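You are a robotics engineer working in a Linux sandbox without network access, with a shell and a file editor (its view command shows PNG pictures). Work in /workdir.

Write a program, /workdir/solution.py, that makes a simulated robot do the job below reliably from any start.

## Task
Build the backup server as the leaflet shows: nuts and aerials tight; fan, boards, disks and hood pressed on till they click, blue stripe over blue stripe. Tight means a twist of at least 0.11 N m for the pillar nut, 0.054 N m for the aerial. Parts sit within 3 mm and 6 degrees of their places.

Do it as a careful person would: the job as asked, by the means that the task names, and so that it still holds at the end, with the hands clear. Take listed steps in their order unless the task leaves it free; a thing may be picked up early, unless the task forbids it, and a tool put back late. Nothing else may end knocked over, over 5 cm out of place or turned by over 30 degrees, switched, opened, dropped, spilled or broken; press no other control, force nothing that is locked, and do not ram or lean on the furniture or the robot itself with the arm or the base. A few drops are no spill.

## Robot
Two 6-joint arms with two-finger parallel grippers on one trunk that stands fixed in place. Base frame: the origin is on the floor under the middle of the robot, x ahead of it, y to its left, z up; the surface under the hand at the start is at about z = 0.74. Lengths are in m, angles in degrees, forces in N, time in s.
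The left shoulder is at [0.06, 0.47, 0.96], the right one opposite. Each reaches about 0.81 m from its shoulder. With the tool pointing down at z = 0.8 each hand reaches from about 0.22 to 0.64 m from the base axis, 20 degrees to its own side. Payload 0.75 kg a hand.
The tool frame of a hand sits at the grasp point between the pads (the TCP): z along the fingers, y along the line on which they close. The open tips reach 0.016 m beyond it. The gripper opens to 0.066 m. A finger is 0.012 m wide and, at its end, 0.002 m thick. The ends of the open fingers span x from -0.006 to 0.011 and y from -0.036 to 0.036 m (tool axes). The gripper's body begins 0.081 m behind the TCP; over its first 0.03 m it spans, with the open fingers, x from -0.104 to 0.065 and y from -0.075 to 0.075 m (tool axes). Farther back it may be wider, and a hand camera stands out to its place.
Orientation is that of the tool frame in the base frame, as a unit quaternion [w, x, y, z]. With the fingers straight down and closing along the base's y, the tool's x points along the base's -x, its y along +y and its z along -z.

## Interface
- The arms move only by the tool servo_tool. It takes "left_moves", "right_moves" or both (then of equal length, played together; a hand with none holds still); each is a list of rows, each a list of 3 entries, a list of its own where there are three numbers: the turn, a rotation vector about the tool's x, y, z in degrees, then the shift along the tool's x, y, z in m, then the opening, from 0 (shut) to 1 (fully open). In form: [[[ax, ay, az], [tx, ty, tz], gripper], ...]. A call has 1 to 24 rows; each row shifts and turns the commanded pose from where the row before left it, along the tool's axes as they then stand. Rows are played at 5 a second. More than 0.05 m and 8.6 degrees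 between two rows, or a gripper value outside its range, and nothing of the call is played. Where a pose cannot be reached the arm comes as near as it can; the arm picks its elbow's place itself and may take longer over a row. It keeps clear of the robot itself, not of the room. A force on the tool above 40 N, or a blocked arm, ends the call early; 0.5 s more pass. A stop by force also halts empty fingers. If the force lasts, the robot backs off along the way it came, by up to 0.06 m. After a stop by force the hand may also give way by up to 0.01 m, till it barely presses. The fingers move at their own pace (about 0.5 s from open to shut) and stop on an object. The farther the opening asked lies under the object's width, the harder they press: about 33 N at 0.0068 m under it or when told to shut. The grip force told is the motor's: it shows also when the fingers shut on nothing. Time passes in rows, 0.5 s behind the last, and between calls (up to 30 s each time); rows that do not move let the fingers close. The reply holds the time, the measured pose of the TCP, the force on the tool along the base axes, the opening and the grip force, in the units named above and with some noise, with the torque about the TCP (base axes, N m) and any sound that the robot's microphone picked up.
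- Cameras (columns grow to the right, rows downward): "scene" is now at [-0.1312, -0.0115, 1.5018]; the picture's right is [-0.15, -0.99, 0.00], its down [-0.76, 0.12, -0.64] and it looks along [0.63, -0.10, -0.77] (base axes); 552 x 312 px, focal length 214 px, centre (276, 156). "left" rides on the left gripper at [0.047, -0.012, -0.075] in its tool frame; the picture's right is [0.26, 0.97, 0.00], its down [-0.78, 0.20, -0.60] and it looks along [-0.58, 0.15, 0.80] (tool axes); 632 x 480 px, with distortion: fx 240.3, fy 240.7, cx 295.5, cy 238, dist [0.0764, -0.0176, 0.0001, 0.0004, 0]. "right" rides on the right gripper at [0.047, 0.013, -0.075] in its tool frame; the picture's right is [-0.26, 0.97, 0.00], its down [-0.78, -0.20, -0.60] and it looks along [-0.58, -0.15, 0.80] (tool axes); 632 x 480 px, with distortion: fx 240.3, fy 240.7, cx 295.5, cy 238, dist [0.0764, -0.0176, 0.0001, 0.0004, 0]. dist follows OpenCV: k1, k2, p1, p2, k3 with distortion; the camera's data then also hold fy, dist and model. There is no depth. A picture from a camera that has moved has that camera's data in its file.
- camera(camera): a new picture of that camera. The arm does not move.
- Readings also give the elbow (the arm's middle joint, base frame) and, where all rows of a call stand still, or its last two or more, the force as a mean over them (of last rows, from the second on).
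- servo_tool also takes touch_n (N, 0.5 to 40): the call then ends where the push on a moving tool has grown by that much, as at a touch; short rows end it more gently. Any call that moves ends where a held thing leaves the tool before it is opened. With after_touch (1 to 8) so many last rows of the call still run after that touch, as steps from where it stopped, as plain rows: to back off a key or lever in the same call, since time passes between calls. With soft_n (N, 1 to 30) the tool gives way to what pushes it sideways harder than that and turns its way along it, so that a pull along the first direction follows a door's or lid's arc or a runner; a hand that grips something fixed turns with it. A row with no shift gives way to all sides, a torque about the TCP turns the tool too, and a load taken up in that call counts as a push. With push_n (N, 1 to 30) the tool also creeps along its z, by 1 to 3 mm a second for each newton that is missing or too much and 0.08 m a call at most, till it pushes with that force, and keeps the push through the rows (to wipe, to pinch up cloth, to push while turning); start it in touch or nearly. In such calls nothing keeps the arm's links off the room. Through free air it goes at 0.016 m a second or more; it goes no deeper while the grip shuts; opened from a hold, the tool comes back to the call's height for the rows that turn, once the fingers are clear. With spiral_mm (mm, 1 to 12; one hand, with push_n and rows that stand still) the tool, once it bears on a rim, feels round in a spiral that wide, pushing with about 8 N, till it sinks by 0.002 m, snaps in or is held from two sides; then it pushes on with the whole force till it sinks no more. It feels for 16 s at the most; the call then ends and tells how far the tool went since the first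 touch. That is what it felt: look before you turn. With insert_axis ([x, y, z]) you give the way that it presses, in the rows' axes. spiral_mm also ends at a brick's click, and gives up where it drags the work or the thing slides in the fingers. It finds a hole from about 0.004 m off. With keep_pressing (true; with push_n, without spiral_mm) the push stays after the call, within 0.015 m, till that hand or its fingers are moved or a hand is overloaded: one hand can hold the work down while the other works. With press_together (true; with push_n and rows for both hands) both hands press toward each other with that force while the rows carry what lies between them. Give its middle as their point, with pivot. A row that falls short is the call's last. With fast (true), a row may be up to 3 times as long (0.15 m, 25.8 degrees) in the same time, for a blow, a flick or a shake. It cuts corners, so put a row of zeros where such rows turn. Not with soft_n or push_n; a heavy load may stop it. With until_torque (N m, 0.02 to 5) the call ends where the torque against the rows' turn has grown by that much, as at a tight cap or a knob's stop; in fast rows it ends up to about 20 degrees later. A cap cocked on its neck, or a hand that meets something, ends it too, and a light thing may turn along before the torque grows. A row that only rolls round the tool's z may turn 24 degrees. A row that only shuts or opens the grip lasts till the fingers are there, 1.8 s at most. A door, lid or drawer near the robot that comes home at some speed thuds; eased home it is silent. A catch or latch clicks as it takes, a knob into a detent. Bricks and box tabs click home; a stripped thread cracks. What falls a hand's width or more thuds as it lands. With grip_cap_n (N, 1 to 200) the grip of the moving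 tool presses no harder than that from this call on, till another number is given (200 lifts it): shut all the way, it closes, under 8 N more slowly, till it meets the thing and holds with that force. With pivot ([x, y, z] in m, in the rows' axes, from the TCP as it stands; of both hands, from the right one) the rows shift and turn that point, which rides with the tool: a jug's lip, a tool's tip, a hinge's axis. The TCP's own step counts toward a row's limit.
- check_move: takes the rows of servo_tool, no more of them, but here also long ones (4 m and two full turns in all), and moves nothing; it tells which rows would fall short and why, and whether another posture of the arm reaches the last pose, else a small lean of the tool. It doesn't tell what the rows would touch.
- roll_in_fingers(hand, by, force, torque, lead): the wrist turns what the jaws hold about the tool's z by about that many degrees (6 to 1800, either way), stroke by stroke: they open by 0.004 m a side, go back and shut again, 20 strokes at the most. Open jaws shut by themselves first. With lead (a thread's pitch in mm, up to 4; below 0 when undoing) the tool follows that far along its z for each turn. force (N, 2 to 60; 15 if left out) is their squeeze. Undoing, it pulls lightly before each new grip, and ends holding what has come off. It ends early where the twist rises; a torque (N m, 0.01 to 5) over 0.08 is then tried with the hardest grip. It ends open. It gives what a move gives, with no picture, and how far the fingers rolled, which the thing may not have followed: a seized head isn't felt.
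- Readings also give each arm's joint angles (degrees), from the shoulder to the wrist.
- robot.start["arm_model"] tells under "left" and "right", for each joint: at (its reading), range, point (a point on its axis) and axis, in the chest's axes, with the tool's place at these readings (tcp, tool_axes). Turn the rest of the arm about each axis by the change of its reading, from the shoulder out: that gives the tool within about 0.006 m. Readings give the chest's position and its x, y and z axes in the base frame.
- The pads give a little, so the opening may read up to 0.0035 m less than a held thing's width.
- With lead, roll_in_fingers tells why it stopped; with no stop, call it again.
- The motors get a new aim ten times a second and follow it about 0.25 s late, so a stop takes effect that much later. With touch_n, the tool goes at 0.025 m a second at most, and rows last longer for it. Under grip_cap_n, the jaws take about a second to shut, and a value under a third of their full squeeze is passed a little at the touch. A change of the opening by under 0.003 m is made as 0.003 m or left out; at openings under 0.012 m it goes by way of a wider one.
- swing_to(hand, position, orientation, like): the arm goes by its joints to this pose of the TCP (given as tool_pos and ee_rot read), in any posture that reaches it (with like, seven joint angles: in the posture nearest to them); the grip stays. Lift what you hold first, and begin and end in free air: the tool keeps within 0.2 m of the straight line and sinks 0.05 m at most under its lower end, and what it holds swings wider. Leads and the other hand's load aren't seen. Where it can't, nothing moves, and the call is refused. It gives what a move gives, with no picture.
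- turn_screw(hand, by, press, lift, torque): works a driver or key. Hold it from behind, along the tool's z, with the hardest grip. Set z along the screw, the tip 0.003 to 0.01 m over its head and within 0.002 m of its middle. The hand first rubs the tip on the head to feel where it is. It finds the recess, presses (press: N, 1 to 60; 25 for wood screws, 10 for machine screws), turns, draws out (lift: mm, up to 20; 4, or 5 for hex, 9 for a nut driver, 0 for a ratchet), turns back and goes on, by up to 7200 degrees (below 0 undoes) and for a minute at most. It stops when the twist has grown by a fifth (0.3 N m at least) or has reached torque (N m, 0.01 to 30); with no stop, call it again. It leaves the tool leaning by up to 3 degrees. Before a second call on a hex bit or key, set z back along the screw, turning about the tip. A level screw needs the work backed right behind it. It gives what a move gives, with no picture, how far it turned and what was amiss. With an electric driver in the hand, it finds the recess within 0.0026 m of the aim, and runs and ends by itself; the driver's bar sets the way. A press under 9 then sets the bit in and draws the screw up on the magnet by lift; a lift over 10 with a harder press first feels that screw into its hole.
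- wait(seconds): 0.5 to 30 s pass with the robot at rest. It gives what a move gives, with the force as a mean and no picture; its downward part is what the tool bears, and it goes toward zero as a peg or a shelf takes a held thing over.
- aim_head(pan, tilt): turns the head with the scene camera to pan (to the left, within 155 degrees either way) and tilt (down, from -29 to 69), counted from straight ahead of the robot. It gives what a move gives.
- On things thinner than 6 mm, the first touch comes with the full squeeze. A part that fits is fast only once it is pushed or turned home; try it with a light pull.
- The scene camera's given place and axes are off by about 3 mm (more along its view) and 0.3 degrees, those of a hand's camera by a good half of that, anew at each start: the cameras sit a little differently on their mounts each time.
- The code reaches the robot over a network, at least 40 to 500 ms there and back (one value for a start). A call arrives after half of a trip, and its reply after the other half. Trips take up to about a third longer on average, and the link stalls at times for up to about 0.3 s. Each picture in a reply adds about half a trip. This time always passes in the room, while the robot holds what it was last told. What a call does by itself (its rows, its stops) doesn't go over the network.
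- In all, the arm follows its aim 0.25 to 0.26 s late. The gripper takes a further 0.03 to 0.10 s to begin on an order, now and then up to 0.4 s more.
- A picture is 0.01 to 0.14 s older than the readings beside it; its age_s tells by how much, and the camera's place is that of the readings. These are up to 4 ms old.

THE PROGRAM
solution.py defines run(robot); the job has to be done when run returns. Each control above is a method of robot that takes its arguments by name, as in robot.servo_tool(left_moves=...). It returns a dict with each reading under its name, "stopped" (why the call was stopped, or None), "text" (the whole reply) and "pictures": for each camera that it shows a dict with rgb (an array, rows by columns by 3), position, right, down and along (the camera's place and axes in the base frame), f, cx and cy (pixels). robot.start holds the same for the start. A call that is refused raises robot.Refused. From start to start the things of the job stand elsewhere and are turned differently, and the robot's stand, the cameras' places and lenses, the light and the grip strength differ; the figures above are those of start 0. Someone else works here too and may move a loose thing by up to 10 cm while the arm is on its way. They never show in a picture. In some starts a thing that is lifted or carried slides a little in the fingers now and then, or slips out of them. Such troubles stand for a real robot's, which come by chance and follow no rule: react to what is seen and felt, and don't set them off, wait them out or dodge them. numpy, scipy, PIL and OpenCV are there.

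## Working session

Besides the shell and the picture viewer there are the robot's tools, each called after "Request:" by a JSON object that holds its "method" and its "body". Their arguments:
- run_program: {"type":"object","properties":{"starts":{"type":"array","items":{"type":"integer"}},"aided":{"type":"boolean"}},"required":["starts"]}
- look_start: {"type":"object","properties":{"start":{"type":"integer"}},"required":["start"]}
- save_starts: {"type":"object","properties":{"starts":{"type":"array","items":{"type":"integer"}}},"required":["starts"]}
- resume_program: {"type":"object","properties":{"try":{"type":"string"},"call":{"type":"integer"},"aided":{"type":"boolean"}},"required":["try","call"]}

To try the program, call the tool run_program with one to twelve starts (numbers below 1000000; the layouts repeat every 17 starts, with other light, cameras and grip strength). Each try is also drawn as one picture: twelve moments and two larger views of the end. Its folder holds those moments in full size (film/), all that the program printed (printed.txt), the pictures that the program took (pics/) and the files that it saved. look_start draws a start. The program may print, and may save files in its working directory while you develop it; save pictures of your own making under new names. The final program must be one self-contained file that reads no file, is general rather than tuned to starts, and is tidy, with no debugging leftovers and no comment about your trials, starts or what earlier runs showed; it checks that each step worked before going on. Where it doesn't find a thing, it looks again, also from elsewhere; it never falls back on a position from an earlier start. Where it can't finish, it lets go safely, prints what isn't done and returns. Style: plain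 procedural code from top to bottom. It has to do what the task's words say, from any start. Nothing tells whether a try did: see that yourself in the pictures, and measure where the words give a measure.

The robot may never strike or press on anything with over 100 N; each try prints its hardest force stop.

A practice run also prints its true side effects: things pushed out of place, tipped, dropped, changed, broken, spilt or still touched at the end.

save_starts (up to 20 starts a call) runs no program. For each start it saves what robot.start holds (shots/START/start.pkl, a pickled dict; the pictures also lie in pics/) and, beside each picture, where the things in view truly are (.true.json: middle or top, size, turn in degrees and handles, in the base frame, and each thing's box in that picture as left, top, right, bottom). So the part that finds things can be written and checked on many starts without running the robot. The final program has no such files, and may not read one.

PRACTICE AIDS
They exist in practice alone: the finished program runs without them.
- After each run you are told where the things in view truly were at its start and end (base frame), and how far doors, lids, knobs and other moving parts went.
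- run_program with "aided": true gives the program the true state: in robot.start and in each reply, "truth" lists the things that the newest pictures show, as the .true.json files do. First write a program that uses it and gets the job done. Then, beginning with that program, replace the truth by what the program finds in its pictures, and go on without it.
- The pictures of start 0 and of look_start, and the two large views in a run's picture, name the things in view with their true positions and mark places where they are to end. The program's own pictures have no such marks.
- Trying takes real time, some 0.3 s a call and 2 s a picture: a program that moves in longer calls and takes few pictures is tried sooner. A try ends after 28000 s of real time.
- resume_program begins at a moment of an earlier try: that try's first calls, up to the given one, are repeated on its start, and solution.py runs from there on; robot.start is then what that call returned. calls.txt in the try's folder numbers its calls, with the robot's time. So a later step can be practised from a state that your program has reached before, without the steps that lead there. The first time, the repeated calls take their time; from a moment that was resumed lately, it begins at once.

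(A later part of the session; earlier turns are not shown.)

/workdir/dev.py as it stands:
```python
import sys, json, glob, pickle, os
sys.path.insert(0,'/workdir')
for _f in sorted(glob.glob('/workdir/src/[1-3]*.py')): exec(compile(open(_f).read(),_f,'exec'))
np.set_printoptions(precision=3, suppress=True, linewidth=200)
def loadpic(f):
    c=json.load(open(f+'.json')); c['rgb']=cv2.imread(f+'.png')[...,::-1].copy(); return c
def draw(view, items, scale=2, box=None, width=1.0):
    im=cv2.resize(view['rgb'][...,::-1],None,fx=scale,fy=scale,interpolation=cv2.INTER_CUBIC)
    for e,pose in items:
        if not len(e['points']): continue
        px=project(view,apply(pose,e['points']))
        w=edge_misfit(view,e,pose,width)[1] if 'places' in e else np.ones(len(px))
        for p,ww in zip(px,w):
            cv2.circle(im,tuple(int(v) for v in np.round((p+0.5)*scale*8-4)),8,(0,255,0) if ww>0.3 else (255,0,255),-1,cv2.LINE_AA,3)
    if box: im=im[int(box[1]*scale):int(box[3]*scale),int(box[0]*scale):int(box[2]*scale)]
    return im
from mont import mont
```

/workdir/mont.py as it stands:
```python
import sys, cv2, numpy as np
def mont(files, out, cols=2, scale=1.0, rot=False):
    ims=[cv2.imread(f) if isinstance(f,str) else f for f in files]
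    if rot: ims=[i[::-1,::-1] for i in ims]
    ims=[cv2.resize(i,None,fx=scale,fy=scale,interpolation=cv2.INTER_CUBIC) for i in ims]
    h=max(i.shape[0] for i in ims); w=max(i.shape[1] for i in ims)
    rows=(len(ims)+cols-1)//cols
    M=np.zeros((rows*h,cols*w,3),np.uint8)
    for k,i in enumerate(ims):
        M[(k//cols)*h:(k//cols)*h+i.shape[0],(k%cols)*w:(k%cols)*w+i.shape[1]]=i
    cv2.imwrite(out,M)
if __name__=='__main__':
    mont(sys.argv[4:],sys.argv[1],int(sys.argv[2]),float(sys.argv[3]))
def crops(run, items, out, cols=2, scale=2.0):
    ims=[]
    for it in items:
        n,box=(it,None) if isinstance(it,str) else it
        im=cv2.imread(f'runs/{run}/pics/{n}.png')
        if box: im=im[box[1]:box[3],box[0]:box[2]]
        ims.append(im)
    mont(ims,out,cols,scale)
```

```bash
cd /workdir && cat src/50_* src/55_* src/60_*
```

```text
# ---------------------------------------------------------------- ways to hold the parts

LEANS = (0, -8, 8, -16, 16, -24, 24, -32, 32, -40, 40)


def pinch(point, axis, width, depth, leans=LEANS, cost=0.0, play=5, fits=32, tip=TIP):
    """Grips at a point of a part (mm) that close along an axis and lean about it, the tips `depth` beyond the point.

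    With a lean of up to `fits` degrees, a grip also serves to fit the part.
    """
    grips = []
    for lean in leans:
        for side in SIDES:
            along = turn(axis, lean * DEG) @ (X if axis is Z else -Z)
            pads = frame(np.array([np.cross(side * axis, along), side * axis, along]).T, np.array(point) * MM)
            reach = depth - 4 * abs(np.sin(lean * DEG)) * (fits > 0)
            grips.append(dict(pads=pads, pose=pads @ frame(p=reach * MM * Z - tip), width=width * MM, lean=lean,
                              opening=min(width + 2 * play, 66) * MM, cost=cost, fits=abs(lean) <= fits and axis is not Z))
    return grips


GRIPS = {
    "processor": [grip for axis in (X, Y) for grip in pinch((0, 0, 2.5), axis, 38, 1.7, LEANS[:7])],
    "heat sink": pinch((0, 0, 14), X, 46.2, 8) + pinch((0, 0, 18), X, 46.2, 4, cost=0.3, play=3),
    "fan": [grip for axis in (X, Y) for grip in pinch((0, 0, 7), axis, 46, 4.5)],
    "nut": (pinch((0, 0, 29), Y, 14.8, 5.5, (0,), fits=0, tip=TIP * Z)
            + pinch((0, 0, 28), Y, 14.8, 4, (-38, -44, -52, -67, -82, -97, -112, -127), fits=0)
            + pinch((0, 0, 28), Y, 14.8, 3, (-33, -44, -82, -120, -131), cost=0.3, play=11, fits=0)
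            + pinch((0, 0, 28), Y, 14.8, 3, (-60, -82, -104), cost=0.3, play=2.5, fits=0)
            + pinch((0, 0, 14), Y, 9, 3, (-67, -82, -97), cost=0.3, play=4, fits=0)
            + pinch((0, 0, 12), Y, 9, 1, (-37, -52, -112, -127), cost=0.6, play=8, fits=0)
            + pinch((0, 0, 17), Z, 33.6, 2.5, (0,), cost=0.5, play=4, fits=0)
            + pinch((0, 0, 17), Z, 33.6, 0.5, (-45, -25, 25, 45), cost=0.8, fits=0)),
    "wireless card": pinch((0, 0, 25), Y, 4, 9, play=4),
    "memory": pinch((0, 0, 24), X, 4, 9, play=3.5),
    "disk": pinch((0, 0, 60), X, 10, 10, play=4),
    "hood": [grip for x in (0, -20, 20) for grip in pinch((x, 0, 96), Y, 14, 8, LEANS + (-48, 48), abs(x) / 50, fits=48)],
    "aerial": (pinch((0, 0, 68), Y, 9.3, 8, (0,), fits=0, tip=TIP * Z) + pinch((0, 0, 55), Y, 10, 8, (-20, -30, -40, -50), cost=0.3, fits=50)
               + pinch((0, 0, 55), Y, 10, 2.5, (-45, -68, -92, -115), fits=0)),
    "case": (pinch((45, 0, 21.5), X, 15.8, 7, play=4) + pinch((13, 0, 16.5), X, 9.56, 3, cost=0.3)
             + pinch((77, 0, 23.5), X, 15.8, 6, cost=0.7, play=3.5) + pinch((-79, 0, 16.5), X, 9.56, 3, cost=1.5, play=3.5)
             + [grip for y in (-68.6, 68.6) for grip in pinch((0, y, 17.5), Y, 2, 4, cost=1.5, play=4)]
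             + pinch((0, 0, 104.7), Y, 14, 8)),
}
WEIGHTS = {"hood": 2.0, "heat sink": 0.5, "disk": 0.8}
# How far over its seat a part has to be held before it goes down (mm).
HEADROOM = {"hood": 50, "disk": 22}


def spins(count):
    return spin(Z, np.arange(count) * 2 * np.pi / count)


def stances(name):
    """The poses that a part may be taken to have when it is gripped, and what each costs.

    A rod looks the same when it is spun, and a lying one swings into line between the closing pads.
    """
    pose = pose_of(name)
    if kind_of(name) not in RODS or holder_of(name):
        return pose[None], np.zeros(1)
    if abs(pose[2, 2]) > 0.9:
        return pose @ spins(24), np.zeros(24)
    pose = pose @ spin(Z, np.arctan2(pose[2, 1], pose[2, 0]) + np.pi)
    head = shift(*apply(pose, 0.65 * shape_of(name)["high"] * Z))
    roll, skew = np.array([(roll, skew) for roll in (0, -11, 11, -22, 22) for skew in (0, -12, 12, -24, 24, -36, 36)]).T
    return head @ spin(Z, skew * DEG) @ inverse(head) @ pose @ spin(Z, roll * DEG), np.abs(roll) / 40 + np.abs(skew) / 40


def picking_costs(name):
    """The stances of a part where it is now, and the cost of each grip on each."""
    poses, extra = stances(name)
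    if holder_of(name):
        return poses, np.array([[[0 if held_by(hand) == name and ARMS[hand]["grip"] is grip else np.inf
                                  for grip in GRIPS[kind_of(name)]] for hand in HANDS]])
    costs = grip_costs(name, poses) + extra[:, None, None]
    for i, grip in enumerate(GRIPS[kind_of(name)] if kind_of(name) in RODS else ()):
        fingers = np.einsum("sij,bj->sbi", inverse(pose_of(name)) @ poses @ grip["pose"], hand_points(grip["opening"]))
        costs[shape_gaps(shape_of(name), fingers[..., :3], 1).min(1) < 2 * MM, :, i] = np.inf
    return poses, costs


def hand_points(width):
    return hand_balls(width) * (1, 1, 1, 0) + (0, 0, 0, 1)


def seat_of(name):
    """Where a part belongs; where what takes it is not in place yet, where it will belong."""
    base, seat = SEATS[name]
    return (pose_of(base) if base == "case" or in_place(base) else seat_of(base)) @ seat


def seat_turns(name):
    """The turns about its own axis with which a part fits its seat."""
    return spins({"heat sink": 2, "fan": 4, "nut": 24, "aerial": 24}.get(kind_of(name), 1))


def ease(hand, tools):
    """What it costs a hand to work at these poses: more when it leans or is near a limit, and endless beyond."""
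    room = joint_room(readings_for(hand, tools))
    return np.where(room > 0, 0.9 * (1 - tools[..., 2, 2] ** 2) + 0.4 * np.maximum(1 - room / (12 * DEG), 0) ** 2, np.inf)


def grip_costs(name, poses, wanted=True, headroom=10):
    """The cost of each grip of each hand on a part at each of these poses; endless where it is not to be had."""
    grips = GRIPS[kind_of(name)]
    tools = poses[:, None] @ np.array([grip["pose"] for grip in grips])
    costs = np.stack([np.maximum(ease(hand, tools), ease(hand, above(tools, headroom * MM))) for hand in HANDS], 1)
    costs += [grip["cost"] for grip in grips] + np.where(wanted, 0, np.inf)
    for i, grip in enumerate(grips):
        balls = hand_balls(grip["opening"])
        live = np.flatnonzero(np.isfinite(costs[:, :, i]).any(1))
        lowest = (tools[live, i, 2, :3] @ balls[:, :3].T - balls[:, 3]).min(1, initial=1) + tools[live, i, 2, 3]
        costs[live[lowest < TABLE_Z - 1.5 * MM], :, i] = np.inf
        live = live[lowest >= TABLE_Z - 1.5 * MM]
        gaps = clearance(tools[live, i], balls, [name], table=False, enough=4 * MM)
        costs[live, :, i] += np.where(gaps > -1 * MM, 0.5 * (1 - gaps / (4 * MM)) ** 2, np.inf)[:, None]
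    return costs


def fitting_costs(name):
    kind = kind_of(name)
    return grip_costs(name, seat_of(name) @ seat_turns(name), [grip["fits"] for grip in GRIPS[kind]], HEADROOM.get(kind, 10))


# ---------------------------------------------------------------- planning a part's way to its seat

def room_map(but, overhang=0.0):
    """For each cell of the table, how far it is from the edges and from all things but these."""
    taken = np.any([covered(name, 0) for name in THINGS if name in NODES and not any(rides_on(name, b) for b in but)], axis=0)
    return np.minimum(SESSION["bare"] + overhang * (SESSION["bare"] > 0),
                      cv2.distanceTransform((~taken).astype(np.uint8), cv2.DIST_L2, 5) * CELL - CELL / 2)


def footprint_room(name, poses, room):
    """The least value of a map of the table under a thing, at each of these poses."""
    shape = shape_of(name)
    steps = [np.linspace(low, high, 2 + int((high - low) / 0.022)) for low, high in zip(shape["low"], shape["high"])]
    steps[2] = steps[2][:1] if poses[..., 2, 2].min() > 0.99 else steps[2]
    least = np.full(poses.shape[:-2], np.inf)
    for point in np.stack(np.meshgrid(*steps), -1).reshape(-1, 3):
        cell = np.clip(np.round((poses[..., :2, :3] @ point + poses[..., :2, 3] - CELLS[0, 0]) / CELL), 0, np.array(room.shape) - 1)
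        least = np.minimum(least, room[cell[..., 0].astype(int), cell[..., 1].astype(int)])
    return least


def resting_places(name, room):
    """Free places for a part, as poses by spot and by turn, and what each costs."""
    rests = [np.eye(4)] + ([LYING["nut"]] if kind_of(name) == "nut" else [])
    spots = CELLS[::4, ::4][room[::4, ::4] > 0.012]
    spots = spots[np.argsort(-np.minimum(footprint_room(name, frame(p=np.c_[spots, 0 * spots[:, 0]])[:, None] @ spins(8), room).max(1), 0.05)
                             + 0.1 * np.abs(spots[:, 1]))]
    chosen = []
    for spot in spots:
        if all(norm(spot - taken) > 0.02 + 0.1 * abs(spot[1]) for taken in chosen) and len(chosen) < 70:
            chosen.append(spot)
    poses = np.array([shift(*spot, TABLE_Z) @ spins(24) @ rest for spot in chosen for rest in rests])
    gaps = footprint_room(name, poses, room)
    return poses, np.where(gaps > 0.008, 1 + 0.5 * np.maximum(1 - gaps / 0.03, 0) ** 2, np.inf)


def next_hop(name, fitting, room=None):
    """The first hop of the best way to the seat: the part's stance, the hand, the grip and where to leave it.

    That last is None where this grip serves to fit the part. With `room` given, the part is left within it in any case.
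    """
    grips, fitting = GRIPS[kind_of(name)], fitting.min(0)
    starts, now = picking_costs(name)
    direct = togo = fitting + (0 if room is None else np.inf)
    if (now + togo).min() > 1.3 and kind_of(name) not in EDGE_ON:
        poses, tolls = resting_places(name, room_map([name]) if room is None else room)
        tolls += norm(poses[..., :2, 3] - pose_of(name)[:2, 3])
        spins_freely = (kind_of(name) in RODS) & (poses[:, :, 2, 2] > 0.9)
        wanted = np.isfinite(tolls).reshape(-1, 1, 1) & ([grip["cost"] == 0 or grip["fits"] for grip in grips] | np.isfinite(now).any((0, 1)))
        costs = grip_costs(name, poses.reshape(-1, 4, 4), wanted).reshape(*tolls.shape, *fitting.shape)
        togo = fitting
        for _ in range(4):
            onward = np.minimum((costs + togo).min((2, 3)), np.inf if room is None else 9)
            onward = np.where(spins_freely, onward.min(1, keepdims=True), onward)
            via = (costs + (onward + tolls)[..., None, None]).reshape(-1, *fitting.shape)
            togo = np.minimum(fitting, via.min(0))
        togo = np.minimum(direct, via.min(0))
    if not np.isfinite((now + togo).min()):
        raise OutOfReach("no grip leads the " + name + " to its seat")
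    stance, hand, grip = np.unravel_index((now + togo).argmin(), now.shape)
    target = None if togo[hand, grip] == direct[hand, grip] else poses.reshape(-1, 4, 4)[via[:, hand, grip].argmin()]
    return starts[stance], HANDS[hand], grips[grip], target


# ---------------------------------------------------------------- planning where the case is worked on

# What it costs to change the grip on a part by setting it down, and to slide the case once more.
HOP_TOLLS = {"aerial": 2.5, "hood": 30, "wireless card": 30, "memory": 30, "disk": 30}
SLIDE_TOLL = 0.8


def in_case(name):
    """A part's seat in the case's frame."""
    return np.eye(4) if name == "case" else in_case(SEATS[name][0]) @ SEATS[name][1]


def reach_costs(poses, hand, tools):
    """For each pose of the case, how hard it is for a hand to reach the best of these poses over it."""
    wrists = [poses[:, :3, :3] @ apply(tool, -HAND_LENGTH * Z) + poses[:, :3, 3] for tool in tools]
    spare = 0.588 - norm(np.array(wrists) - SHOULDERS[hand]).min(0)
    return np.where(spare > 0, 0.5 * np.maximum(1 - spare / 0.025, 0) ** 2, 30)


def work_costs(poses, names):
    """For each pose of the case, how hard it is to fit these parts there, going by the arms' reach."""
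    total = np.zeros(len(poses))
    for name in names:
        kind = kind_of(name)
        grips, seats = GRIPS[kind], above(in_case(name), HEADROOM.get(kind, 10) * MM) @ seat_turns(name)[::2 if kind in RODS else 1]
        now, toll = picking_costs(name)[1].min(0), HOP_TOLLS.get(kind, 1.2)
        now = np.minimum(now, np.minimum(toll + now.min(1, keepdims=True), toll + 1.3))
        total += np.min([now[h, i:i + 2].min() + 2 * np.sin(grips[i]["lean"] * DEG) ** 2 + reach_costs(poses, hand, seats @ grips[i]["pose"])
                         for i in range(0, len(grips), 2) if grips[i]["fits"] for h, hand in enumerate(HANDS)], axis=0)
        if kind == "aerial":
            total += np.min([reach_costs(poses, hand, seats[:1] @ grips[0]["pose"]) for hand in HANDS], axis=0)
    return total


def movable_parts():
    """The small parts that lie loose on the table and are not hard to pick up."""
    return [name for name in SEATS if name not in LARGE and NODES[name]["parent"] is None and picking_costs(name)[1].min() < 1.5]


def plan_case_path(names, stay_toll=-SLIDE_TOLL):
    """The poses through which to slide the case to the best place for fitting these parts."""
    start, first, loose = pose_of("case"), (36, 28, 0), movable_parts()
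    grid = np.stack(np.meshgrid(start[0, 3] + np.arange(-36, 17) * 0.008, start[1, 3] + np.arange(-28, 29) * 0.008,
                                heading(start) + np.arange(72) * 5 * DEG, indexing="ij"), -1)
    poses = frame(turn(Z, grid[..., 2]), np.concatenate([grid[..., :2], np.full_like(grid[..., 2:], TABLE_Z)], -1))
    gaps = footprint_room("case", poses, room_map(["case"] + loose + list(HANDS), 0.012))
    tolls = np.where(gaps >= np.clip(gaps[first], 0.001, 0.006), 0.03 + 0.2 * np.maximum(1 - gaps / 0.016, 0) ** 2, np.inf)
    tolls[[0, -1]] = tolls[:, [0, -1]] = np.inf
    in_way, free = np.zeros(tolls.shape), np.isfinite(tolls)
    for name in loose:
        in_way[free] += footprint_room("case", poses[free], np.where(covered(name, 0.016), 0.0, 1.0)) == 0
    tolls += 0.02 * in_way
    spent, before = np.full(tolls.shape, np.inf), None
    spent[first] = 0
    moves = [(axis, way) for axis in range(3) for way in SIDES]
    while not np.array_equal(spent, before):
        before = spent
        for axis, way in moves:
            spent = np.minimum(spent, np.roll(spent, way, axis) + tolls * (1.5 if axis == 2 else 1))
    open_nodes = np.argwhere(np.isfinite(spent))
    index = tuple(open_nodes.T)
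    scores = spent[index] + 0.7 * in_way[index] + 10 * np.minimum(tolls[index], 0.25) + work_costs(poses[index], names)
    scores += np.where(spent[index] == 0, stay_toll, max(stay_toll, 0) * (spent[index] < 0.1))
    path = [open_nodes[scores.argmin()]]
    while spent[tuple(path[0])] > 0:
        around = [(path[0] + way * np.eye(3, dtype=int)[axis]) % spent.shape for axis, way in moves]
        path.insert(0, min(around, key=lambda node: spent[tuple(node)]))
    path = grid[tuple(np.array(path).T)]
    path[:, 2] = np.unwrap(path[:, 2])
    for _ in range(6):
        path[1:-1] = (path[:-2] + 2 * path[1:-1] + path[2:]) / 4
    return np.array([flat(*node) for node in path])


def room_beside(path):
    """For each cell of the table, how far it is from the way of the case."""
    swept = np.any([covered("case", 0, pose) for pose in path], axis=0)
    return cv2.distanceTransform((~swept).astype(np.uint8), cv2.DIST_L2, 5) * CELL


def fitting_costs_at(case, name):
    """The costs of fitting a part once the case stands at this pose."""
    here, NODES["case"]["pose"] = NODES["case"]["pose"], case
    costs = fitting_costs(name)
    NODES["case"]["pose"] = here
    return costs


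def case_grip_costs(path):
    """The cost of each grip of each hand on the case along this path; endless where a fitted part is in the way."""
    grips, closed = GRIPS["case"], in_place("hood")
    free = [(grip["pads"][2, 3] > 0.1) == closed
            and clearance(pose_of("case") @ grip["pose"], hand_balls(grip["opening"]), table=False) > -1.5 * MM for grip in grips]
    costs = grip_costs("case", path, free) + [np.sin(grip["lean"] * DEG) ** 2 for grip in grips]
    return costs + np.array([[np.inf if held_by(hand) else 0] for hand in HANDS])


# ---------------------------------------------------------------- taking and leaving

# The case is drawn with most of its weight taken off the table. The waist is soft, so its aim goes ahead.
DRAWING_HEIGHT, WAIST_LEAD = 5 * MM, 4 * DEG


def reach_for(hand, pose):
    joints = readings_for(hand, pose)
    if joint_room(joints) < -4 * DEG:
        raise OutOfReach("a place is beyond the " + hand + " hand's reach")
    return joints


def holding(hand, pose):
    """The joint readings at which the held part has this pose."""
    return reach_for(hand, pose @ inverse(NODES[held_by(hand)]["pose"]))


def close_on(hand, name, grip):
    """Shuts the fingers, and breaks off if what they meet is not as wide as this grip should be."""
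    set_width(hand, 0)
    if not max(0.2 * grip["width"], grip["width"] - 4.5 * MM) < ARMS[hand]["width"] < grip["width"] + 2.5 * MM:
        set_width(hand, max(grip["opening"], ARMS[hand]["width"] + 6 * MM))
        grip["cost"] += 0.3
        lose(name)


def roomy_opening(name, tool, grip):
    """The opening that keeps the fingers farthest from both the thing and its neighbours."""
    if name == "case" or abs(tool[2, 1]) > 0.05:
        return grip["opening"]
    widths = np.minimum(grip["opening"] + np.arange(0, 11, 2) * MM, FULL_WIDTH)
    return max(widths, key=lambda width: min(clearance(above(tool, 2 * MM), hand_balls(width), [name], table=False), (width - grip["width"]) / 2))


def height_to_clear(name, tool, width):
    """How far the hand must be over its grip to be clear of everything, should it stray sideways."""
    heights = np.arange(15, 46, 3) * MM
    strays = frame(p=heights[:, None, None] * Z + 6 * MM * circle(6))
    clear = clearance(strays @ tool, hand_balls(width), table=False).min(1) > 5 * MM
    return heights[clear.argmax() if clear.any() else -1]


def pick(hand, name, stance, grip):
    """Closes the hand on a thing."""
    offset = inverse(pose_of(name)) @ stance
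    tool = offset @ grip["pose"]
    opening = roomy_opening(name, pose_of(name) @ tool, grip)
    height = height_to_clear(name, pose_of(name) @ tool, opening)
    park(other(hand))
    set_width(hand, opening)
    travel(hand, raised(hand, reach_for(hand, pose_of(name) @ tool), height + 0.025))
    loosen(root_of(name), creep(0.5, 0.3))
    look_round(look(hand, name), root_of(name))
    move(hand, [raised(hand, reach_for(hand, pose_of(name) @ tool), height)], 8 * MM)
    look(hand, name)
    goal = reach_for(hand, pose_of(name) @ tool)
    settle(hand, raised(hand, goal, height), 2.5 * MM)
    move(hand, [goal], 6 * MM, free=False)
    if norm(jacobian(hand, goal)[:3] @ (goal - ARMS[hand]["joints"])) > 7 * MM:
        raise Trouble("the fingers do not get round the " + name)
    settle(hand, goal, 0.9 * MM if kind_of(name) in RODS else 1.3 * MM)
    close_on(hand, name, grip)
    reframe(name, offset)
    attach(name, hand)
    loosen(name, spread_about(grip["pads"], (0.7, 1.5, 0.7), 2.0))
    insist(hand, name, inverse(grip["pose"]), spread_about(grip["pads"], (30, 0.15, 30), (0.5, 60, 0.5)))
    ARMS[hand].update(grip=grip, load=WEIGHTS.get(kind_of(name), 0.0))
    SESSION["taken"].add(name)
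    SESSION["dim"].discard(name)


def on_table(name, shifts):
    """Takes in that a thing stands flat on the table."""
    pose = pose_of(name)
    insist(None, name, flat(pose[0, 3], pose[1, 3], heading(pose)), spread((300, 300, shifts), (0.1, 0.1, 300)))


def let_go(hand, parent):
    """Opens the hand and leaves the part with this parent."""
    relax(hand)
    attach(held_by(hand), parent)
    ARMS[hand]["load"] = 0.0
    set_width(hand, ARMS[hand]["grip"]["opening"])


def put(hand, target):
    """Sets the held part down on the table."""
    name = held_by(hand)
    travel(hand, raised(hand, holding(hand, target), 0.03))
    look_round(look(hand))
    goal = holding(hand, above(target, 4 * MM))
    move(hand, [goal], 6 * MM)
    settle(hand, goal, 1.5 * MM)
    glide(hand, holding(hand, above(target, -2 * MM)), 6)
    let_go(hand, None)
    loosen(name, spread(1.5, 3))
    if target[2, 2] > 0.99:
        on_table(name, 0.3)
    rise(hand, 0.04)
    look(hand, name)


def square_up(hand):
    """Presses the lower edge of the held card on the table. That sets it level and tells how far it has slid."""
    name = held_by(hand)
    poses, tolls = (v.reshape(-1, *v.shape[2:]) for v in resting_places(name, room_map([name])))
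    costs = grip_costs(name, poses, [grip is ARMS[hand]["grip"] for grip in GRIPS[kind_of(name)]])[:, HANDS.index(hand)].min(1)
    target = poses[(costs + tolls + norm(poses[:, :2, 3] - pose_of(name)[:2, 3])).argmin()]
    travel(hand, raised(hand, holding(hand, target), 0.025))
    for height in np.arange(15, -6, -5) * MM:
        if pose_of(name)[2, 3] - TABLE_Z < height + 8 * MM or height > 14 * MM:
            glide(hand, holding(hand, above(target, height)), 3)
    for force in (12, 16, 2):
        glide(hand, holding(hand, above(target, pose_of(name)[2, 3] - TABLE_Z)), 2, force)
    loosen(name, spread((0.1, 0.1, 10), 0.1))
    insist(None, name, above(pose_of(name), TABLE_Z - pose_of(name)[2, 3]), spread((300, 300, 0.3), 300))


def release_case(hand):
    """Lets the case down where it is."""
    pose = pose_of("case")
    ARMS[hand]["load"] = 0.0
    glide(hand, readings_for(hand, flat(pose[0, 3], pose[1, 3], heading(pose)) @ ARMS[hand]["grip"]["pose"]), 6)
    let_go(hand, None)
    loosen("case", spread(3.0, 2.5))
    on_table("case", 0.2)
    rise(hand, 0.05)
    look(hand, "case")


def draw_case(path):
    """Draws the case along these poses, as far as one hold allows. Gives the rest of the path."""
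    gain = np.arange(len(path))[:, None, None] - 8 * np.maximum.accumulate(case_grip_costs(path), 0)
    if not np.isfinite(gain[1:].max()):
        raise Trouble("the case is out of reach")
    last, h, g = np.unravel_index(gain[1:].argmax(), gain[1:].shape)
    hand, grip, ahead = HANDS[h], GRIPS["case"][g], np.zeros(6)
    pick(hand, "case", pose_of("case"), grip)
    ARMS[hand]["load"] = 5.0 if abs(grip["pads"][:2, 3]).max() < 0.05 else 3.0
    for step in list(range(3, last - 1, 5)) + [last + 1] * 2:
        goal = readings_for(hand, above(path[step], DRAWING_HEIGHT) @ grip["pose"])
        glide(hand, goal + ahead, 8)
        loosen("case", spread_about(grip["pads"], 1.5, 2.5))
        look(hand, "case")
        ahead[0] = np.clip(ahead[0] + 0.7 * (goal - ARMS[hand]["joints"])[0], -WAIST_LEAD, WAIST_LEAD)
        if norm(path[step][:3, 3] - pose_of("case")[:3, 3]) > 0.05:
            grip["cost"] += 0.3
            release_case(hand)
            return None
    release_case(hand)
    return path[last + 1:]
```

```bash
cd /workdir && cat src/65_* src/70_* src/80_*; cat exp/dev.py exp/fitlog.py exp/e_res.py exp/e_two.py
```

```text
# ---------------------------------------------------------------- bringing things to where they are needed

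def hop(name, fitting, room=None):
    """Takes a part and, unless that grip serves to fit it, sets it down where a better one is to be had."""
    stance, hand, grip, target = next_hop(name, fitting, room)
    if held_by(hand) != name:
        pick(hand, name, stance, grip)
        rise(hand, 0.03)
        look(hand)
    if target is not None:
        put(hand, target)


def set_down(name):
    hop(name, fitting_costs(name), room_map([name]))


def askew(hand):
    """True if the held part has slid so far between the pads that it needs a new grip."""
    name, grip = held_by(hand), ARMS[hand]["grip"]
    off = to_twist(inverse(grip["pads"]) @ grip["pose"] @ NODES[name]["pose"] @ grip["pads"])
    shifts, turns = (2.5 * MM, 4 * DEG) if kind_of(name) in RODS else (6 * MM, 10 * DEG)
    loose = name in ("heat sink", "fan") and abs(off[2]) > shifts
    return name != "hood" and (abs(off[0]) > shifts or abs(off[4]) > turns or loose)


def fetch(name):
    """Takes a part in a grip that serves to fit it. Gives the hand."""
    for hand in HANDS:
        if held_by(hand) not in (None, name):
            set_down(held_by(hand))
    for _ in range(7):
        hop(name, fitting_costs(name))
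        hand = holder_of(name)
        if hand and askew(hand):
            set_down(name)
        elif hand:
            return hand
    raise Trouble("the " + name + " does not come to hand")


def clear_way(path):
    """Moves the parts that lie in the way of the case."""
    beside, now = room_beside(path), room_beside(path[:1])
    held = [name for name in map(held_by, HANDS) if name and name != "hood" and kind_of(name) not in EDGE_ON]
    for name in held + sorted(movable_parts(), key=lambda name: kind_of(name) in RODS):
        gap, start = (footprint_room(name, pose_of(name), room) for room in (beside, now))
        if name in held or gap < min(0.012, start - 0.002):
            hop(name, fitting_costs_at(path[-1], name), np.minimum(beside - 0.008, room_map([name])))


def bring_case(names, stay_toll=-SLIDE_TOLL):
    """Draws the case to where these parts can be fitted."""
    for _ in range(5):
        path = plan_case_path(names, stay_toll)
        if len(path) > 1:
            clear_way(path)
        while path is not None and len(path) > 1:
            path = draw_case(path)
        if path is not None:
            return
        stay_toll = -SLIDE_TOLL
    raise Trouble("the case does not come along")


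# ---------------------------------------------------------------- fitting a held part

# How far over its seat a part first meets what guides it (mm), the parts that click home, and the twists that are tight.
ENTRIES = {"processor": 3.5, "heat sink": 11, "nut": 6.8, "fan": 3.6, "wireless card": 7.1, "memory": 7.1, "disk": 17.1,
           "hood": 12.6, "aerial": 6.8}
CLICKING = ("fan", "wireless card", "memory", "disk", "hood")
TIGHT = {"nut": 0.11, "aerial": 0.054}
STROKE = 155 * DEG


def choose_seat(hand, name):
    """Of the turns with which the held part fits its seat, the easiest for this hand, in the frame of what takes it."""
    base, seat = SEATS[name]
    seats = seat @ seat_turns(name)
    costs = grip_costs(name, pose_of(base) @ seats, [grip is ARMS[hand]["grip"] for grip in GRIPS[kind_of(name)]])
    costs = costs[:, HANDS.index(hand)].min(1)
    if kind_of(name) in RODS:
        costs += 0.3 * readings_for(hand, pose_of(base) @ seats @ ARMS[hand]["grip"]["pose"])[:, 5]
    return seats[costs.argmin()]


def off_seat(name, seat):
    """The twist from a part's seat to the part."""
    return to_twist(inverse(seat) @ between(SEATS[name][0], name))


def over(hand, seat, height):
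    """The joint readings at which the held part is this high over its seat."""
    return holding(hand, pose_of(SEATS[held_by(hand)][0]) @ seat @ shift(z=height))


def side_view(hand):
    """The joint readings at which the other hand's camera best sees the held part from the side, or None."""
    name, watcher = held_by(hand), other(hand)
    points = apply(pose_of(name), balls_of(name)[:, :3])
    points = points[points[:, 2] < points[:, 2].min() + 0.035]
    eyes = np.array([frame(p=points.mean(0)) @ bearing @ spin(Y, dip * DEG) @ shift(z=-distance) @ twirl @ spin(X, -20 * DEG)
                     for bearing in spins(18) for dip in (118, 130) for distance in (0.2, 0.25, 0.3) for twirl in spins(8)])
    tools = eyes @ inverse(MOUNTS[watcher])
    joints, balls = readings_for(watcher, tools), hand_balls(FULL_WIDTH)
    holder = apply(pose_of(hand), hand_balls(ARMS[hand]["width"])[:, :3])
    aside = (tools[:, 1, 3] - pose_of(hand)[1, 3]) * np.sign(SHOULDERS[watcher][1])
    best, most = None, 0
    for i in np.flatnonzero((joint_room(joints) > 6 * DEG) & (aside > 0.05) & (tools[:, 2, 2] < -0.25)):
        gap = norm(apply(tools[i], balls[::3, None, :3]) - holder[::3]).min()
        if gap > 0.06 and clearance(tools[i], balls, [watcher]) > 0.02:
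            eye = inverse(eyes[i])
            seen = apply(eye, points)
            bodies = [(shape, eye @ pose) for shape, pose in bodies_before(watcher, name)]
            clear = (cast(seen / seen[:, 2:], bodies, eye[:3, 2])[0] > seen[:, 2]).mean()
            worth = clear * (0.4 + abs(eyes[i, :3, 2] @ pose_of(hand)[:3, 1])) * (2 - tools[i, 2, 2]) / norm(seen.mean(0))
            best, most = (joints[i], worth) if worth > most else (best, most)
    return best


def watch(hand):
    """Learns from the other hand's camera how the held part stands to its seat."""
    name, watcher, joints = held_by(hand), other(hand), side_view(hand)
    if joints is not None:
        set_width(watcher, FULL_WIDTH)
        travel(watcher, joints)
        notice(look(watcher, SEATS[name][0]), name, slip(hand, 1.5, 2))
        park(watcher)


def line_up(hand, seat, height):
    """Holds the part this high over its seat, going by pictures that show both. The hood hides its seat from its own hand."""
    name = held_by(hand)
    bases = [] if name == "hood" else [SEATS[name][0]]
    travel(hand, raised(hand, over(hand, seat, height), 0.03))
    loosen("case", creep(0.5, 0.3))
    look(hand, *bases)
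    if name == "hood":
        watch(hand)
    move(hand, [over(hand, seat, height + 3 * MM)], 6 * MM, free=kind_of(name) not in EDGE_ON)
    look(hand, *bases)
    settle(hand, over(hand, seat, height), 1.0 * MM)


def push_down(hand, seat, height, force, rows=3):
    """Brings the held part to this height over its seat, pushing straight down with this force. Gives where it got to."""
    glide(hand, over(hand, seat, height), rows, force)
    return off_seat(held_by(hand), seat)


def tipped(name, seat):
    """True if a card has gone aside as it does when one corner is caught and it turns between the pads."""
    return kind_of(name) in EDGE_ON and norm(off_seat(name, seat)[:2]) > 4 * MM


def follow_down(hand, seat):
    """Lets a part that has found its guide slide down it. True if it comes near its seat."""
    name = held_by(hand)
    near, height = max(3.8, 0.4 * ENTRIES[kind_of(name)]) * MM, off_seat(name, seat)[2]
    for force in (3, 3, 3, 5, 8):
        if height > near - 1 * MM and not clicked():
            before, height = height, push_down(hand, seat, max(height - 5 * MM, 0), force)[2]
            if not clicked() and (height > max(before - 1.5 * MM, near + 2.5 * MM) or tipped(name, seat)):
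                return False
    return height < near or clicked()


def stud_height(hand, seat):
    """Sets the held rod on its stud, well off the middle. Gives how high over its seat that is."""
    entry = ENTRIES[kind_of(held_by(hand))] * MM
    top = max(entry, push_down(hand, seat @ shift(y=3.7 * MM), entry - 1.5 * MM, 2, 5)[2])
    glide(hand, over(hand, seat, top + 2.5 * MM), 4)
    return top


def trial_shift(hand, attempt):
    """How far from its seat a part is tried next: a card to and fro along its slot, anything else in a spiral."""
    if kind_of(held_by(hand)) in EDGE_ON:
        return np.cross(ARMS[hand]["grip"]["pads"][:3, 1], Z) * (-1) ** attempt * (1.5 + 0.2 * attempt) * MM
    return turn(Z, 2.4 * attempt) @ X * (0.5 + 0.25 * attempt) * MM


def enter(hand, seat):
    """Touches the part down lightly, each time a little elsewhere, till it goes in. Gives the seat as it was felt."""
    name = held_by(hand)
    kind, entry, correction = kind_of(name), ENTRIES[kind_of(name)] * MM, np.zeros(6)
    SESSION["heard"], is_rod = "", kind in RODS
    for first in range(0, 12, 3):
        line_up(hand, seat, entry + (5 if is_rod else 3) * MM)
        top = stud_height(hand, seat) if is_rod else entry
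        for attempt in range(first, first + 3):
            aim = seat @ shift(*trial_shift(hand, attempt) * (attempt > first))
            off = push_down(hand, aim @ from_twist(correction), top - 3.5 * MM, 2 * (entry < 10 * MM), 5) + correction
            felt = aim @ shift(*off[:2])
            if is_rod and off[2] < top - 2 * MM and norm(off_seat(name, seat)[:2]) < 4 * MM:
                return felt
            if not is_rod and off[2] < top - 1.3 * MM and follow_down(hand, felt):
                return felt
            correction -= 0.4 * np.clip(off, -3 * MM, 3 * MM) * (1, 1, 0, 0, 0, 0)
            top, turned = max(top, off[2]) if is_rod else top, tipped(name, felt)
            glide(hand, over(hand, seat, max(top, off[2]) + 2.5 * MM), 4)
            if turned:
                break
        if kind in EDGE_ON:
            square_up(hand)
    raise Trouble("the " + name + " does not go in")


def clicked():
    return "snap" in SESSION["heard"] or "click" in SESSION["heard"]


def stands_proud(name, seat):
    """True if a part lies beside its seat or has a corner up."""
    points = balls_of(name)[:, :3]
    gaps = apply(inverse(seat) @ between(SEATS[name][0], name), points) - points
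    return gaps[:, 2].max() > 1.2 * MM or norm(gaps[:, :2]).max() > 3.5 * MM


def press_home(hand, seat, felt):
    """Pushes the held part home and lets it go."""
    name = held_by(hand)
    base, clicks = SEATS[name][0], kind_of(name) in CLICKING
    for force in (9, 14, 19, 24, 29, 33) if clicks else (5,):
        if not clicked():
            height = push_down(hand, felt, 0, force)[2]
        if not clicked() and tipped(name, felt):
            square_up(hand)
            raise Trouble("the " + name + " has tipped")
    if not clicked() and height > 2.5 * MM:
        raise Trouble("the " + name + " does not go down")
    let_go(hand, base)
    note(name, base, seat, spread(0.3, 0.3))
    rise(hand, 0.03)
    view = look(hand, base)
    if clicks and not clicked():
        raise Trouble("the " + name + " has not clicked")
    if not clicks and notice(view, name, spread(1.5, 2)) and stands_proud(name, seat):
        attach(name, None)
        raise Trouble("the " + name + " is off its seat")
    note(name, base, seat, spread(0.3, 0.3))


def twist_on(hand):
    """The torque against a roll to the right, as the motors tell it."""
    return -ARMS[hand]["torque"] @ pose_of(hand)[:3, 2]


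def lasting_twist(hand, idle, least):
    """Rolls on in small steps while the twist beyond `idle` stays over `least`. Gives the twists that it read."""
    twists = [twist_on(hand)]
    while len(twists) < 10 and np.mean(twists) - idle > least:
        roll(hand, ARMS[hand]["aim"][5] + 2.5 * DEG)
        twists.append(twist_on(hand))
    return twists


def take_again(hand, name):
    """Opens the hand, turns it back and closes it on a rod that stands on its stud. Gives the wrist's own friction."""
    grip = ARMS[hand]["grip"]
    roll(hand, -STROKE, grip["opening"])
    friction = -twist_on(hand)
    loosen(root_of(name), creep(1, 1))
    look(hand, SEATS[name][0])
    goals = readings_for(hand, pose_of(name) @ spins(72) @ grip["pose"] @ shift(-0.7 * MM))
    settle(hand, goals[np.abs(goals[:, 5] + STROKE).argmin()], 1.0 * MM)
    close_on(hand, name, grip)
    return friction


def screw_home(hand):
    """Turns a rod down its thread, stroke by stroke, till the pads slip on it with a twist that is tight."""
    name = held_by(hand)
    (base, seat), tight, idle = SEATS[name], TIGHT[kind_of(name)], [0.05] * 3
    relax(hand)
    note(name, base, seat @ shift(z=1.5 * MM), spread(0.1, 0.1))
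    for _ in range(16):
        idle.append(take_again(hand, name))
        for end in np.linspace(-STROKE, STROKE - 20 * DEG, 5)[1:]:
            roll(hand, end)
            twists = lasting_twist(hand, np.mean(idle), 0.5 * tight + 0.01)
            if len(twists) == 10:
                break
            idle += twists
        if len(twists) == 10 and np.mean(twists[1:]) - np.mean(idle) > tight:
            relax(hand)
            set_width(hand, ARMS[hand]["grip"]["opening"])
            note(name, base, seat, spread(0.1, 0.1))
            rise(hand, 0.04)
            return
    raise Trouble("the " + name + " does not get tight")


def take_in_place(name):
    """Grips a part that is on its seat but not yet fast; a rod is gripped along its axis. Gives the hand."""
    poses, grips = stances(name)[0], GRIPS[kind_of(name)]
    costs = grip_costs(name, poses, [grip["fits"] and not (kind_of(name) in RODS and grip["lean"]) for grip in grips])
    if not np.isfinite(costs.min()):
        raise OutOfReach("the " + name + " is out of reach")
    stance, h, g = np.unravel_index(costs.argmin(), costs.shape)
    pick(HANDS[h], name, poses[stance], grips[g])
    return HANDS[h]


def start_thread(hand, seat):
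    """Gives a rod on its stud the first turns. A leaning hand cannot turn it, and leaves it there."""
    name = held_by(hand)
    push_down(hand, seat, ENTRIES[kind_of(name)] * MM / 2, 0)
    if not ARMS[hand]["grip"]["lean"]:
        roll(hand, STROKE)
        return
    let_go(hand, SEATS[name][0])
    note(name, SEATS[name][0], SEATS[name][1] @ shift(z=2 * MM), spread(0.3, 0.3))
    rise(hand, 0.05)


def fit(name):
    """Brings a part to its seat and makes it fast there."""
    if not in_place(name):
        hand = fetch(name)
        seat = choose_seat(hand, name)
        felt = enter(hand, seat)
        if kind_of(name) in RODS:
            start_thread(hand, felt)
    if in_place(name):
        seat = felt = between(SEATS[name][0], name)
        hand = take_in_place(name)
    if kind_of(name) in RODS:
        screw_home(hand)
    else:
        press_home(hand, seat, felt)


# ---------------------------------------------------------------- the job

def step_back():
    """After a step has gone wrong: frees the hands of what is fixed and lifts them clear."""
    for hand in HANDS:
        if held_by(hand) == "case":
            release_case(hand)
        if not held_by(hand) and ARMS[hand]["opening"] == 0:
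            set_width(hand, ARMS[hand]["width"] + 0.01)
        if clearance(pose_of(hand), moving_balls(hand), [hand]) < 0.015:
            rise(hand, 0.04)


def build_in(name):
    """Fits one part, trying anew when something goes wrong. True if it is home."""
    names, stuck = list(SEATS)[list(SEATS).index(name):], False
    for attempt in range(10):
        try:
            if attempt:
                step_back()
            for lost in sorted(SESSION["astray"]):
                find(lost)
            if stuck:
                bring_case([name] + names, 3)
            elif not in_place(name) and not holder_of(name):
                if name == "processor" or work_costs(pose_of("case")[None], [name])[0] > 2.5:
                    bring_case(names)
            fit(name)
            return True
        except (Trouble, SESSION["robot"].Refused) as trouble:
            print("Setback with the " + name + ":", trouble)
            stuck = isinstance(trouble, OutOfReach) and not stuck
    return False


def lower_and_open(hand):
    """Lets go of a part where it is, as low as it will go."""
    for _ in range(30):
        if clearance(pose_of(hand), moving_balls(hand), [hand]) > 6 * MM:
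            glide(hand, raised(hand, ARMS[hand]["joints"], -8 * MM), 2)
    let_go(hand, None)
    rise(hand, 0.05)


def withdraw():
    """Leaves the hands empty and clear of the work."""
    for hand in HANDS:
        for step in (step_back, lambda: held_by(hand) and set_down(held_by(hand)),
                     lambda: held_by(hand) and lower_and_open(hand), lambda: park(hand)):
            try:
                step()
            except (Trouble, SESSION["robot"].Refused) as trouble:
                print("Setback in withdrawing:", trouble)


def run(robot):
    wake_arms(robot)
    undone = list(SEATS)
    try:
        first_survey()
        while undone and build_in(undone[0]):
            del undone[0]
    except (Trouble, robot.Refused) as trouble:
        print("Cannot begin:", trouble)
    withdraw()
    print("Not done: " + ", ".join(undone) if undone else "The server is built.")
# ---- development harness (not part of the final program)
import pickle, time, os
_LOG=[None]; _N=[0]; _TRUTH={}
KIND={'server case':'case','server hood':'hood','slotted holder':'card holder','peg holder':'peg holder','cooling fan':'fan','pillar nut':'nut','heat sink':'heat sink','processor':'processor','aerial':'aerial','hard disk':'disk','memory module':'memory','wireless card':'wireless card'}
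np.set_printoptions(precision=2,suppress=True,linewidth=200)
def log(*a):
    if _LOG[0] is None: _LOG[0]=open('log.txt','a')
    _LOG[0].write(' '.join(map(str,('[%d]'%_N[0],)+a))+'\n'); _LOG[0].flush()
def say(*a): log(*a); print(*a)
def tw(T): t=to_twist(T); return np.round(np.r_[t[:3]/MM,t[3:]/DEG],1)
class Spy:
    def __init__(s,r): s.r=r; s.start=r.start; s.Refused=r.Refused
    def __getattr__(s,k):
        def f(**kw):
            _N[0]+=1; rep=getattr(s.r,k)(**kw)
            if rep.get('truth') is not None and rep.get('pictures'): _TRUTH['now']=rep['truth']
            lines=[l for l in rep.get('text','').replace('. ','.\n').split('\n') if any(w in l.lower() for w in ('click','snap','thud','crack','sound','heard','left the','slid','slip'))]
            if rep.get('stopped') or lines: log('   <%s>'%k,rep.get('stopped'),lines)
            return rep
        return f
def save(tag):
    pickle.dump((NODES,DOUBT,ARMS,{k:v for k,v in SESSION.items() if k!='robot'},_N[0]),open('ck_%s.pkl'%tag.replace(' ','_'),'wb')); log('CHECKPOINT',tag,'call',_N[0])
def load(robot,path):
    n,d,a,s,c=pickle.load(open(path,'rb')); NODES.update(n); DOUBT[:]=d; ARMS.update(a)
    for h in HANDS:
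        ARMS[h].setdefault('drift',np.zeros(6))
        if held_by(h): ARMS[h]['grip']=next(g for g in GRIPS[kind_of(held_by(h))] if np.allclose(g['pose'],ARMS[h]['grip']['pose']))
    pass; SESSION.update(dict(astray=set(),dim=set(),taken=set()),**s); SESSION.update(robot=Spy(robot),heard=""); _N[0]=c
def truth(name):
    ts=[t for t in _TRUTH.get('now',[]) if KIND.get(t['name'])==kind_of(name)]
    if not ts or name not in NODES: return None
    c=apply(pose_of(name),(shape_of(name)['low']+shape_of(name)['high'])/2); t=min(ts,key=lambda t:norm(t['centre']-c))
    return 'true %s yaw %s tilt %s est-true %s'%(t['centre'],t['yaw'],t['tilt'],np.round((c-t['centre'])/MM,0))
_notice=notice; _take_view=take_view; _fit_thing=fit_thing; _LAST={}
def fit_thing(view,name,*a,**k):
    _LAST['fit']=f=_fit_thing(view,name,*a,**k); return f
def notice(view,name,*a,**k):
    r=_notice(view,name,*a,**k); f=_LAST['fit']
    if view.get('call')==_N[0] and not SESSION.get('quiet'):
        log('   see',name,r,f and 'share %.2f n %d surprise %.1f %s'%(f['share'],len(f['edges']['points']),f['surprise'],np.round(np.r_[f['twist'][:3]/MM,f['twist'][3:]/DEG],1)))
        if f:
            im=view.setdefault('drawn',cv2.resize(view['rgb'][...,::-1],None,fx=2,fy=2,interpolation=cv2.INTER_CUBIC)); e=f['edges']
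            for p,w in zip(project(view,apply(f['pose'],e['points'])),edge_misfit(view,e,f['pose'],1.0)[1]):
                cv2.circle(im,tuple(int(v) for v in np.round((p+0.5)*16-4)),8,(0,255,0) if w>0.3 else (255,0,255),-1,cv2.LINE_AA,3)
            cv2.imwrite('see_%04d.jpg'%_N[0],im)
    return r
def take_view(hand):
    v=_take_view(hand); v['call']=_N[0]; return v
def state(h): a=ARMS[h]; return 'F %s T %s w %.1f sq %.0f'%(a['force'],a['torque'],a['width']/MM,a['squeeze'])
def _wrap(fname,after=None):
    f=globals()[fname]
    def g(*a,**k):
        d=lambda x: x if isinstance(x,str) else ('lean %s w %.0f at %s'%(x['lean'],x['width']/MM,np.round(x['pads'][:3,3]/MM)) if isinstance(x,dict) else (np.round(np.r_[x[:3,3]/MM,heading(x)/DEG,np.arccos(np.clip(x[2,2],-1,1))/DEG]).astype(int) if getattr(x,'shape',0)==(4,4) else (x if np.isscalar(x) else '.')))
        log(fname,*[d(x) for x in a]); t=time.time(); r=f(*a,**k)
        if after: log('  ',fname,'done %.0fs'%(time.time()-t),after(*a))
        return r
    globals()[fname]=g
_wrap('pick',lambda h,n,*a:(state(h),tw(NODES[n]['pose']@ARMS[h]['grip']['pose'])))
_wrap('put',lambda h,*a:state(h)); _wrap('let_go',lambda h,*a:state(h)); _wrap('plan_case_path',lambda *a:''); _wrap('next_hop',lambda *a:'')
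def rel(n,seat): t=off_seat(n,seat); return np.round(np.r_[t[:3]/MM,t[3:]/DEG],1)
def inhand(h): return tw(NODES[held_by(h)]['pose']@ARMS[h]['grip']['pose']) if held_by(h) else None
_roll=roll
def roll(h,angle,*a):
    r=_roll(h,angle,*a); log('     roll %.0f twist %.2f w %.1f'%(angle/DEG,twist_on(h),ARMS[h]['width']/MM)); return r
_push=push_down
def push_down(h,seat,height,force,*a):
    r=_push(h,seat,height,force,*a); n=held_by(h); log('     push to %.1f %dN ->'%(height/MM,force),rel(n,SEATS[n][1])[:3],np.round(r[3:]/DEG,1),state(h)); return r
_watch=watch
def watch(h):
    n=held_by(h); a=rel(n,SEATS[n][1]); _watch(h); log('   WATCH',n,a,'->',rel(n,SEATS[n][1]))
_wrap('square_up',lambda h:inhand(h)); _wrap('start_thread',lambda h,s:state(h)); _wrap('take_again',lambda h,n,*a:(state(h),np.round(between(h,n)[:3,3]/MM,1),truth(n)))
_wrap('line_up',lambda h,*a:inhand(h)); _wrap('find',lambda n:(np.round(pose_of(n)[:3,3]/MM),truth(n))); _wrap('lose'); _wrap('set_down'); _wrap('step_back')
_wrap('draw_case',lambda p:(tw(inverse(pose_of('case'))@p[-1]),truth('case')))
_look=look
def look(h,*n):
    v=_look(h,*n); k=held_by(h)
    if k=='case': T=pose_of(k); log('     carrying',np.round(np.r_[T[:3,3]/MM,heading(T)/DEG,T[2,:2]/DEG],1),inhand(h),'load %.1f'%ARMS[h]['load'],state(h),truth(k))
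    elif k: log('     held',k,inhand(h),truth(k))
    return v
_move=move; MOVES=[]
def move(h,stops,pace=0.03,free=True):
    import inspect
    q0=ARMS[h]['joints'].copy(); sl=ARMS[h]['slack'].copy(); _move(h,stops,pace,free); a=ARMS[h]
    e=jacobian(h,stops[-1])[:3]@(a['joints']-stops[-1])
    with open('moves.pkl','ab') as f: pickle.dump(dict(n=_N[0],hand=h,start=([q0]+stops)[-2],q0=q0,goal=stops[-1],aim=a['aim'].copy(),got=a['joints'].copy(),slack=sl,load=a['load'],wrench=on_part(h,stops[-1],a['load']*Z),held=held_by(h),free=free,pace=pace,by=inspect.stack()[1].function),f)
_build_in=build_in
def build_in(n):
    t=time.time(); c=_N[0]; r=_build_in(n); log('BUILT',n,r,'calls',_N[0]-c,'real %.0f'%(time.time()-t),truth(n)); save('done '+n); return r
_print=print
_SET=[0]; MAXSET=[8]
def print(*a):
    log('PRINT',*a); _print('[%d]'%_N[0],*a)
    if str(a[0]).startswith('Setback'):
        _SET[0]+=1; save('setback%d'%_SET[0])
        if _SET[0]>=MAXSET[0]: raise RuntimeError('too many setbacks')
def say(*a): print(*a)
_wake=wake_arms
def wake_arms(r): _wake(Spy(r))
_survey=first_survey
def first_survey(): _survey(); save('survey')
_run=run
def run(r):
    try: _run(r)
    except RuntimeError as e: _print('ABORT',e)
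def run(robot):
    load(robot,'/workdir/runs/042_start1/ck_done_hood.pkl')
    for n in ('aerial 1','aerial 2'): build_in(n)
    withdraw()
def run(robot):
    wake_arms(robot); first_survey()
    for n in ('processor','heat sink'): build_in(n)
    withdraw()
```

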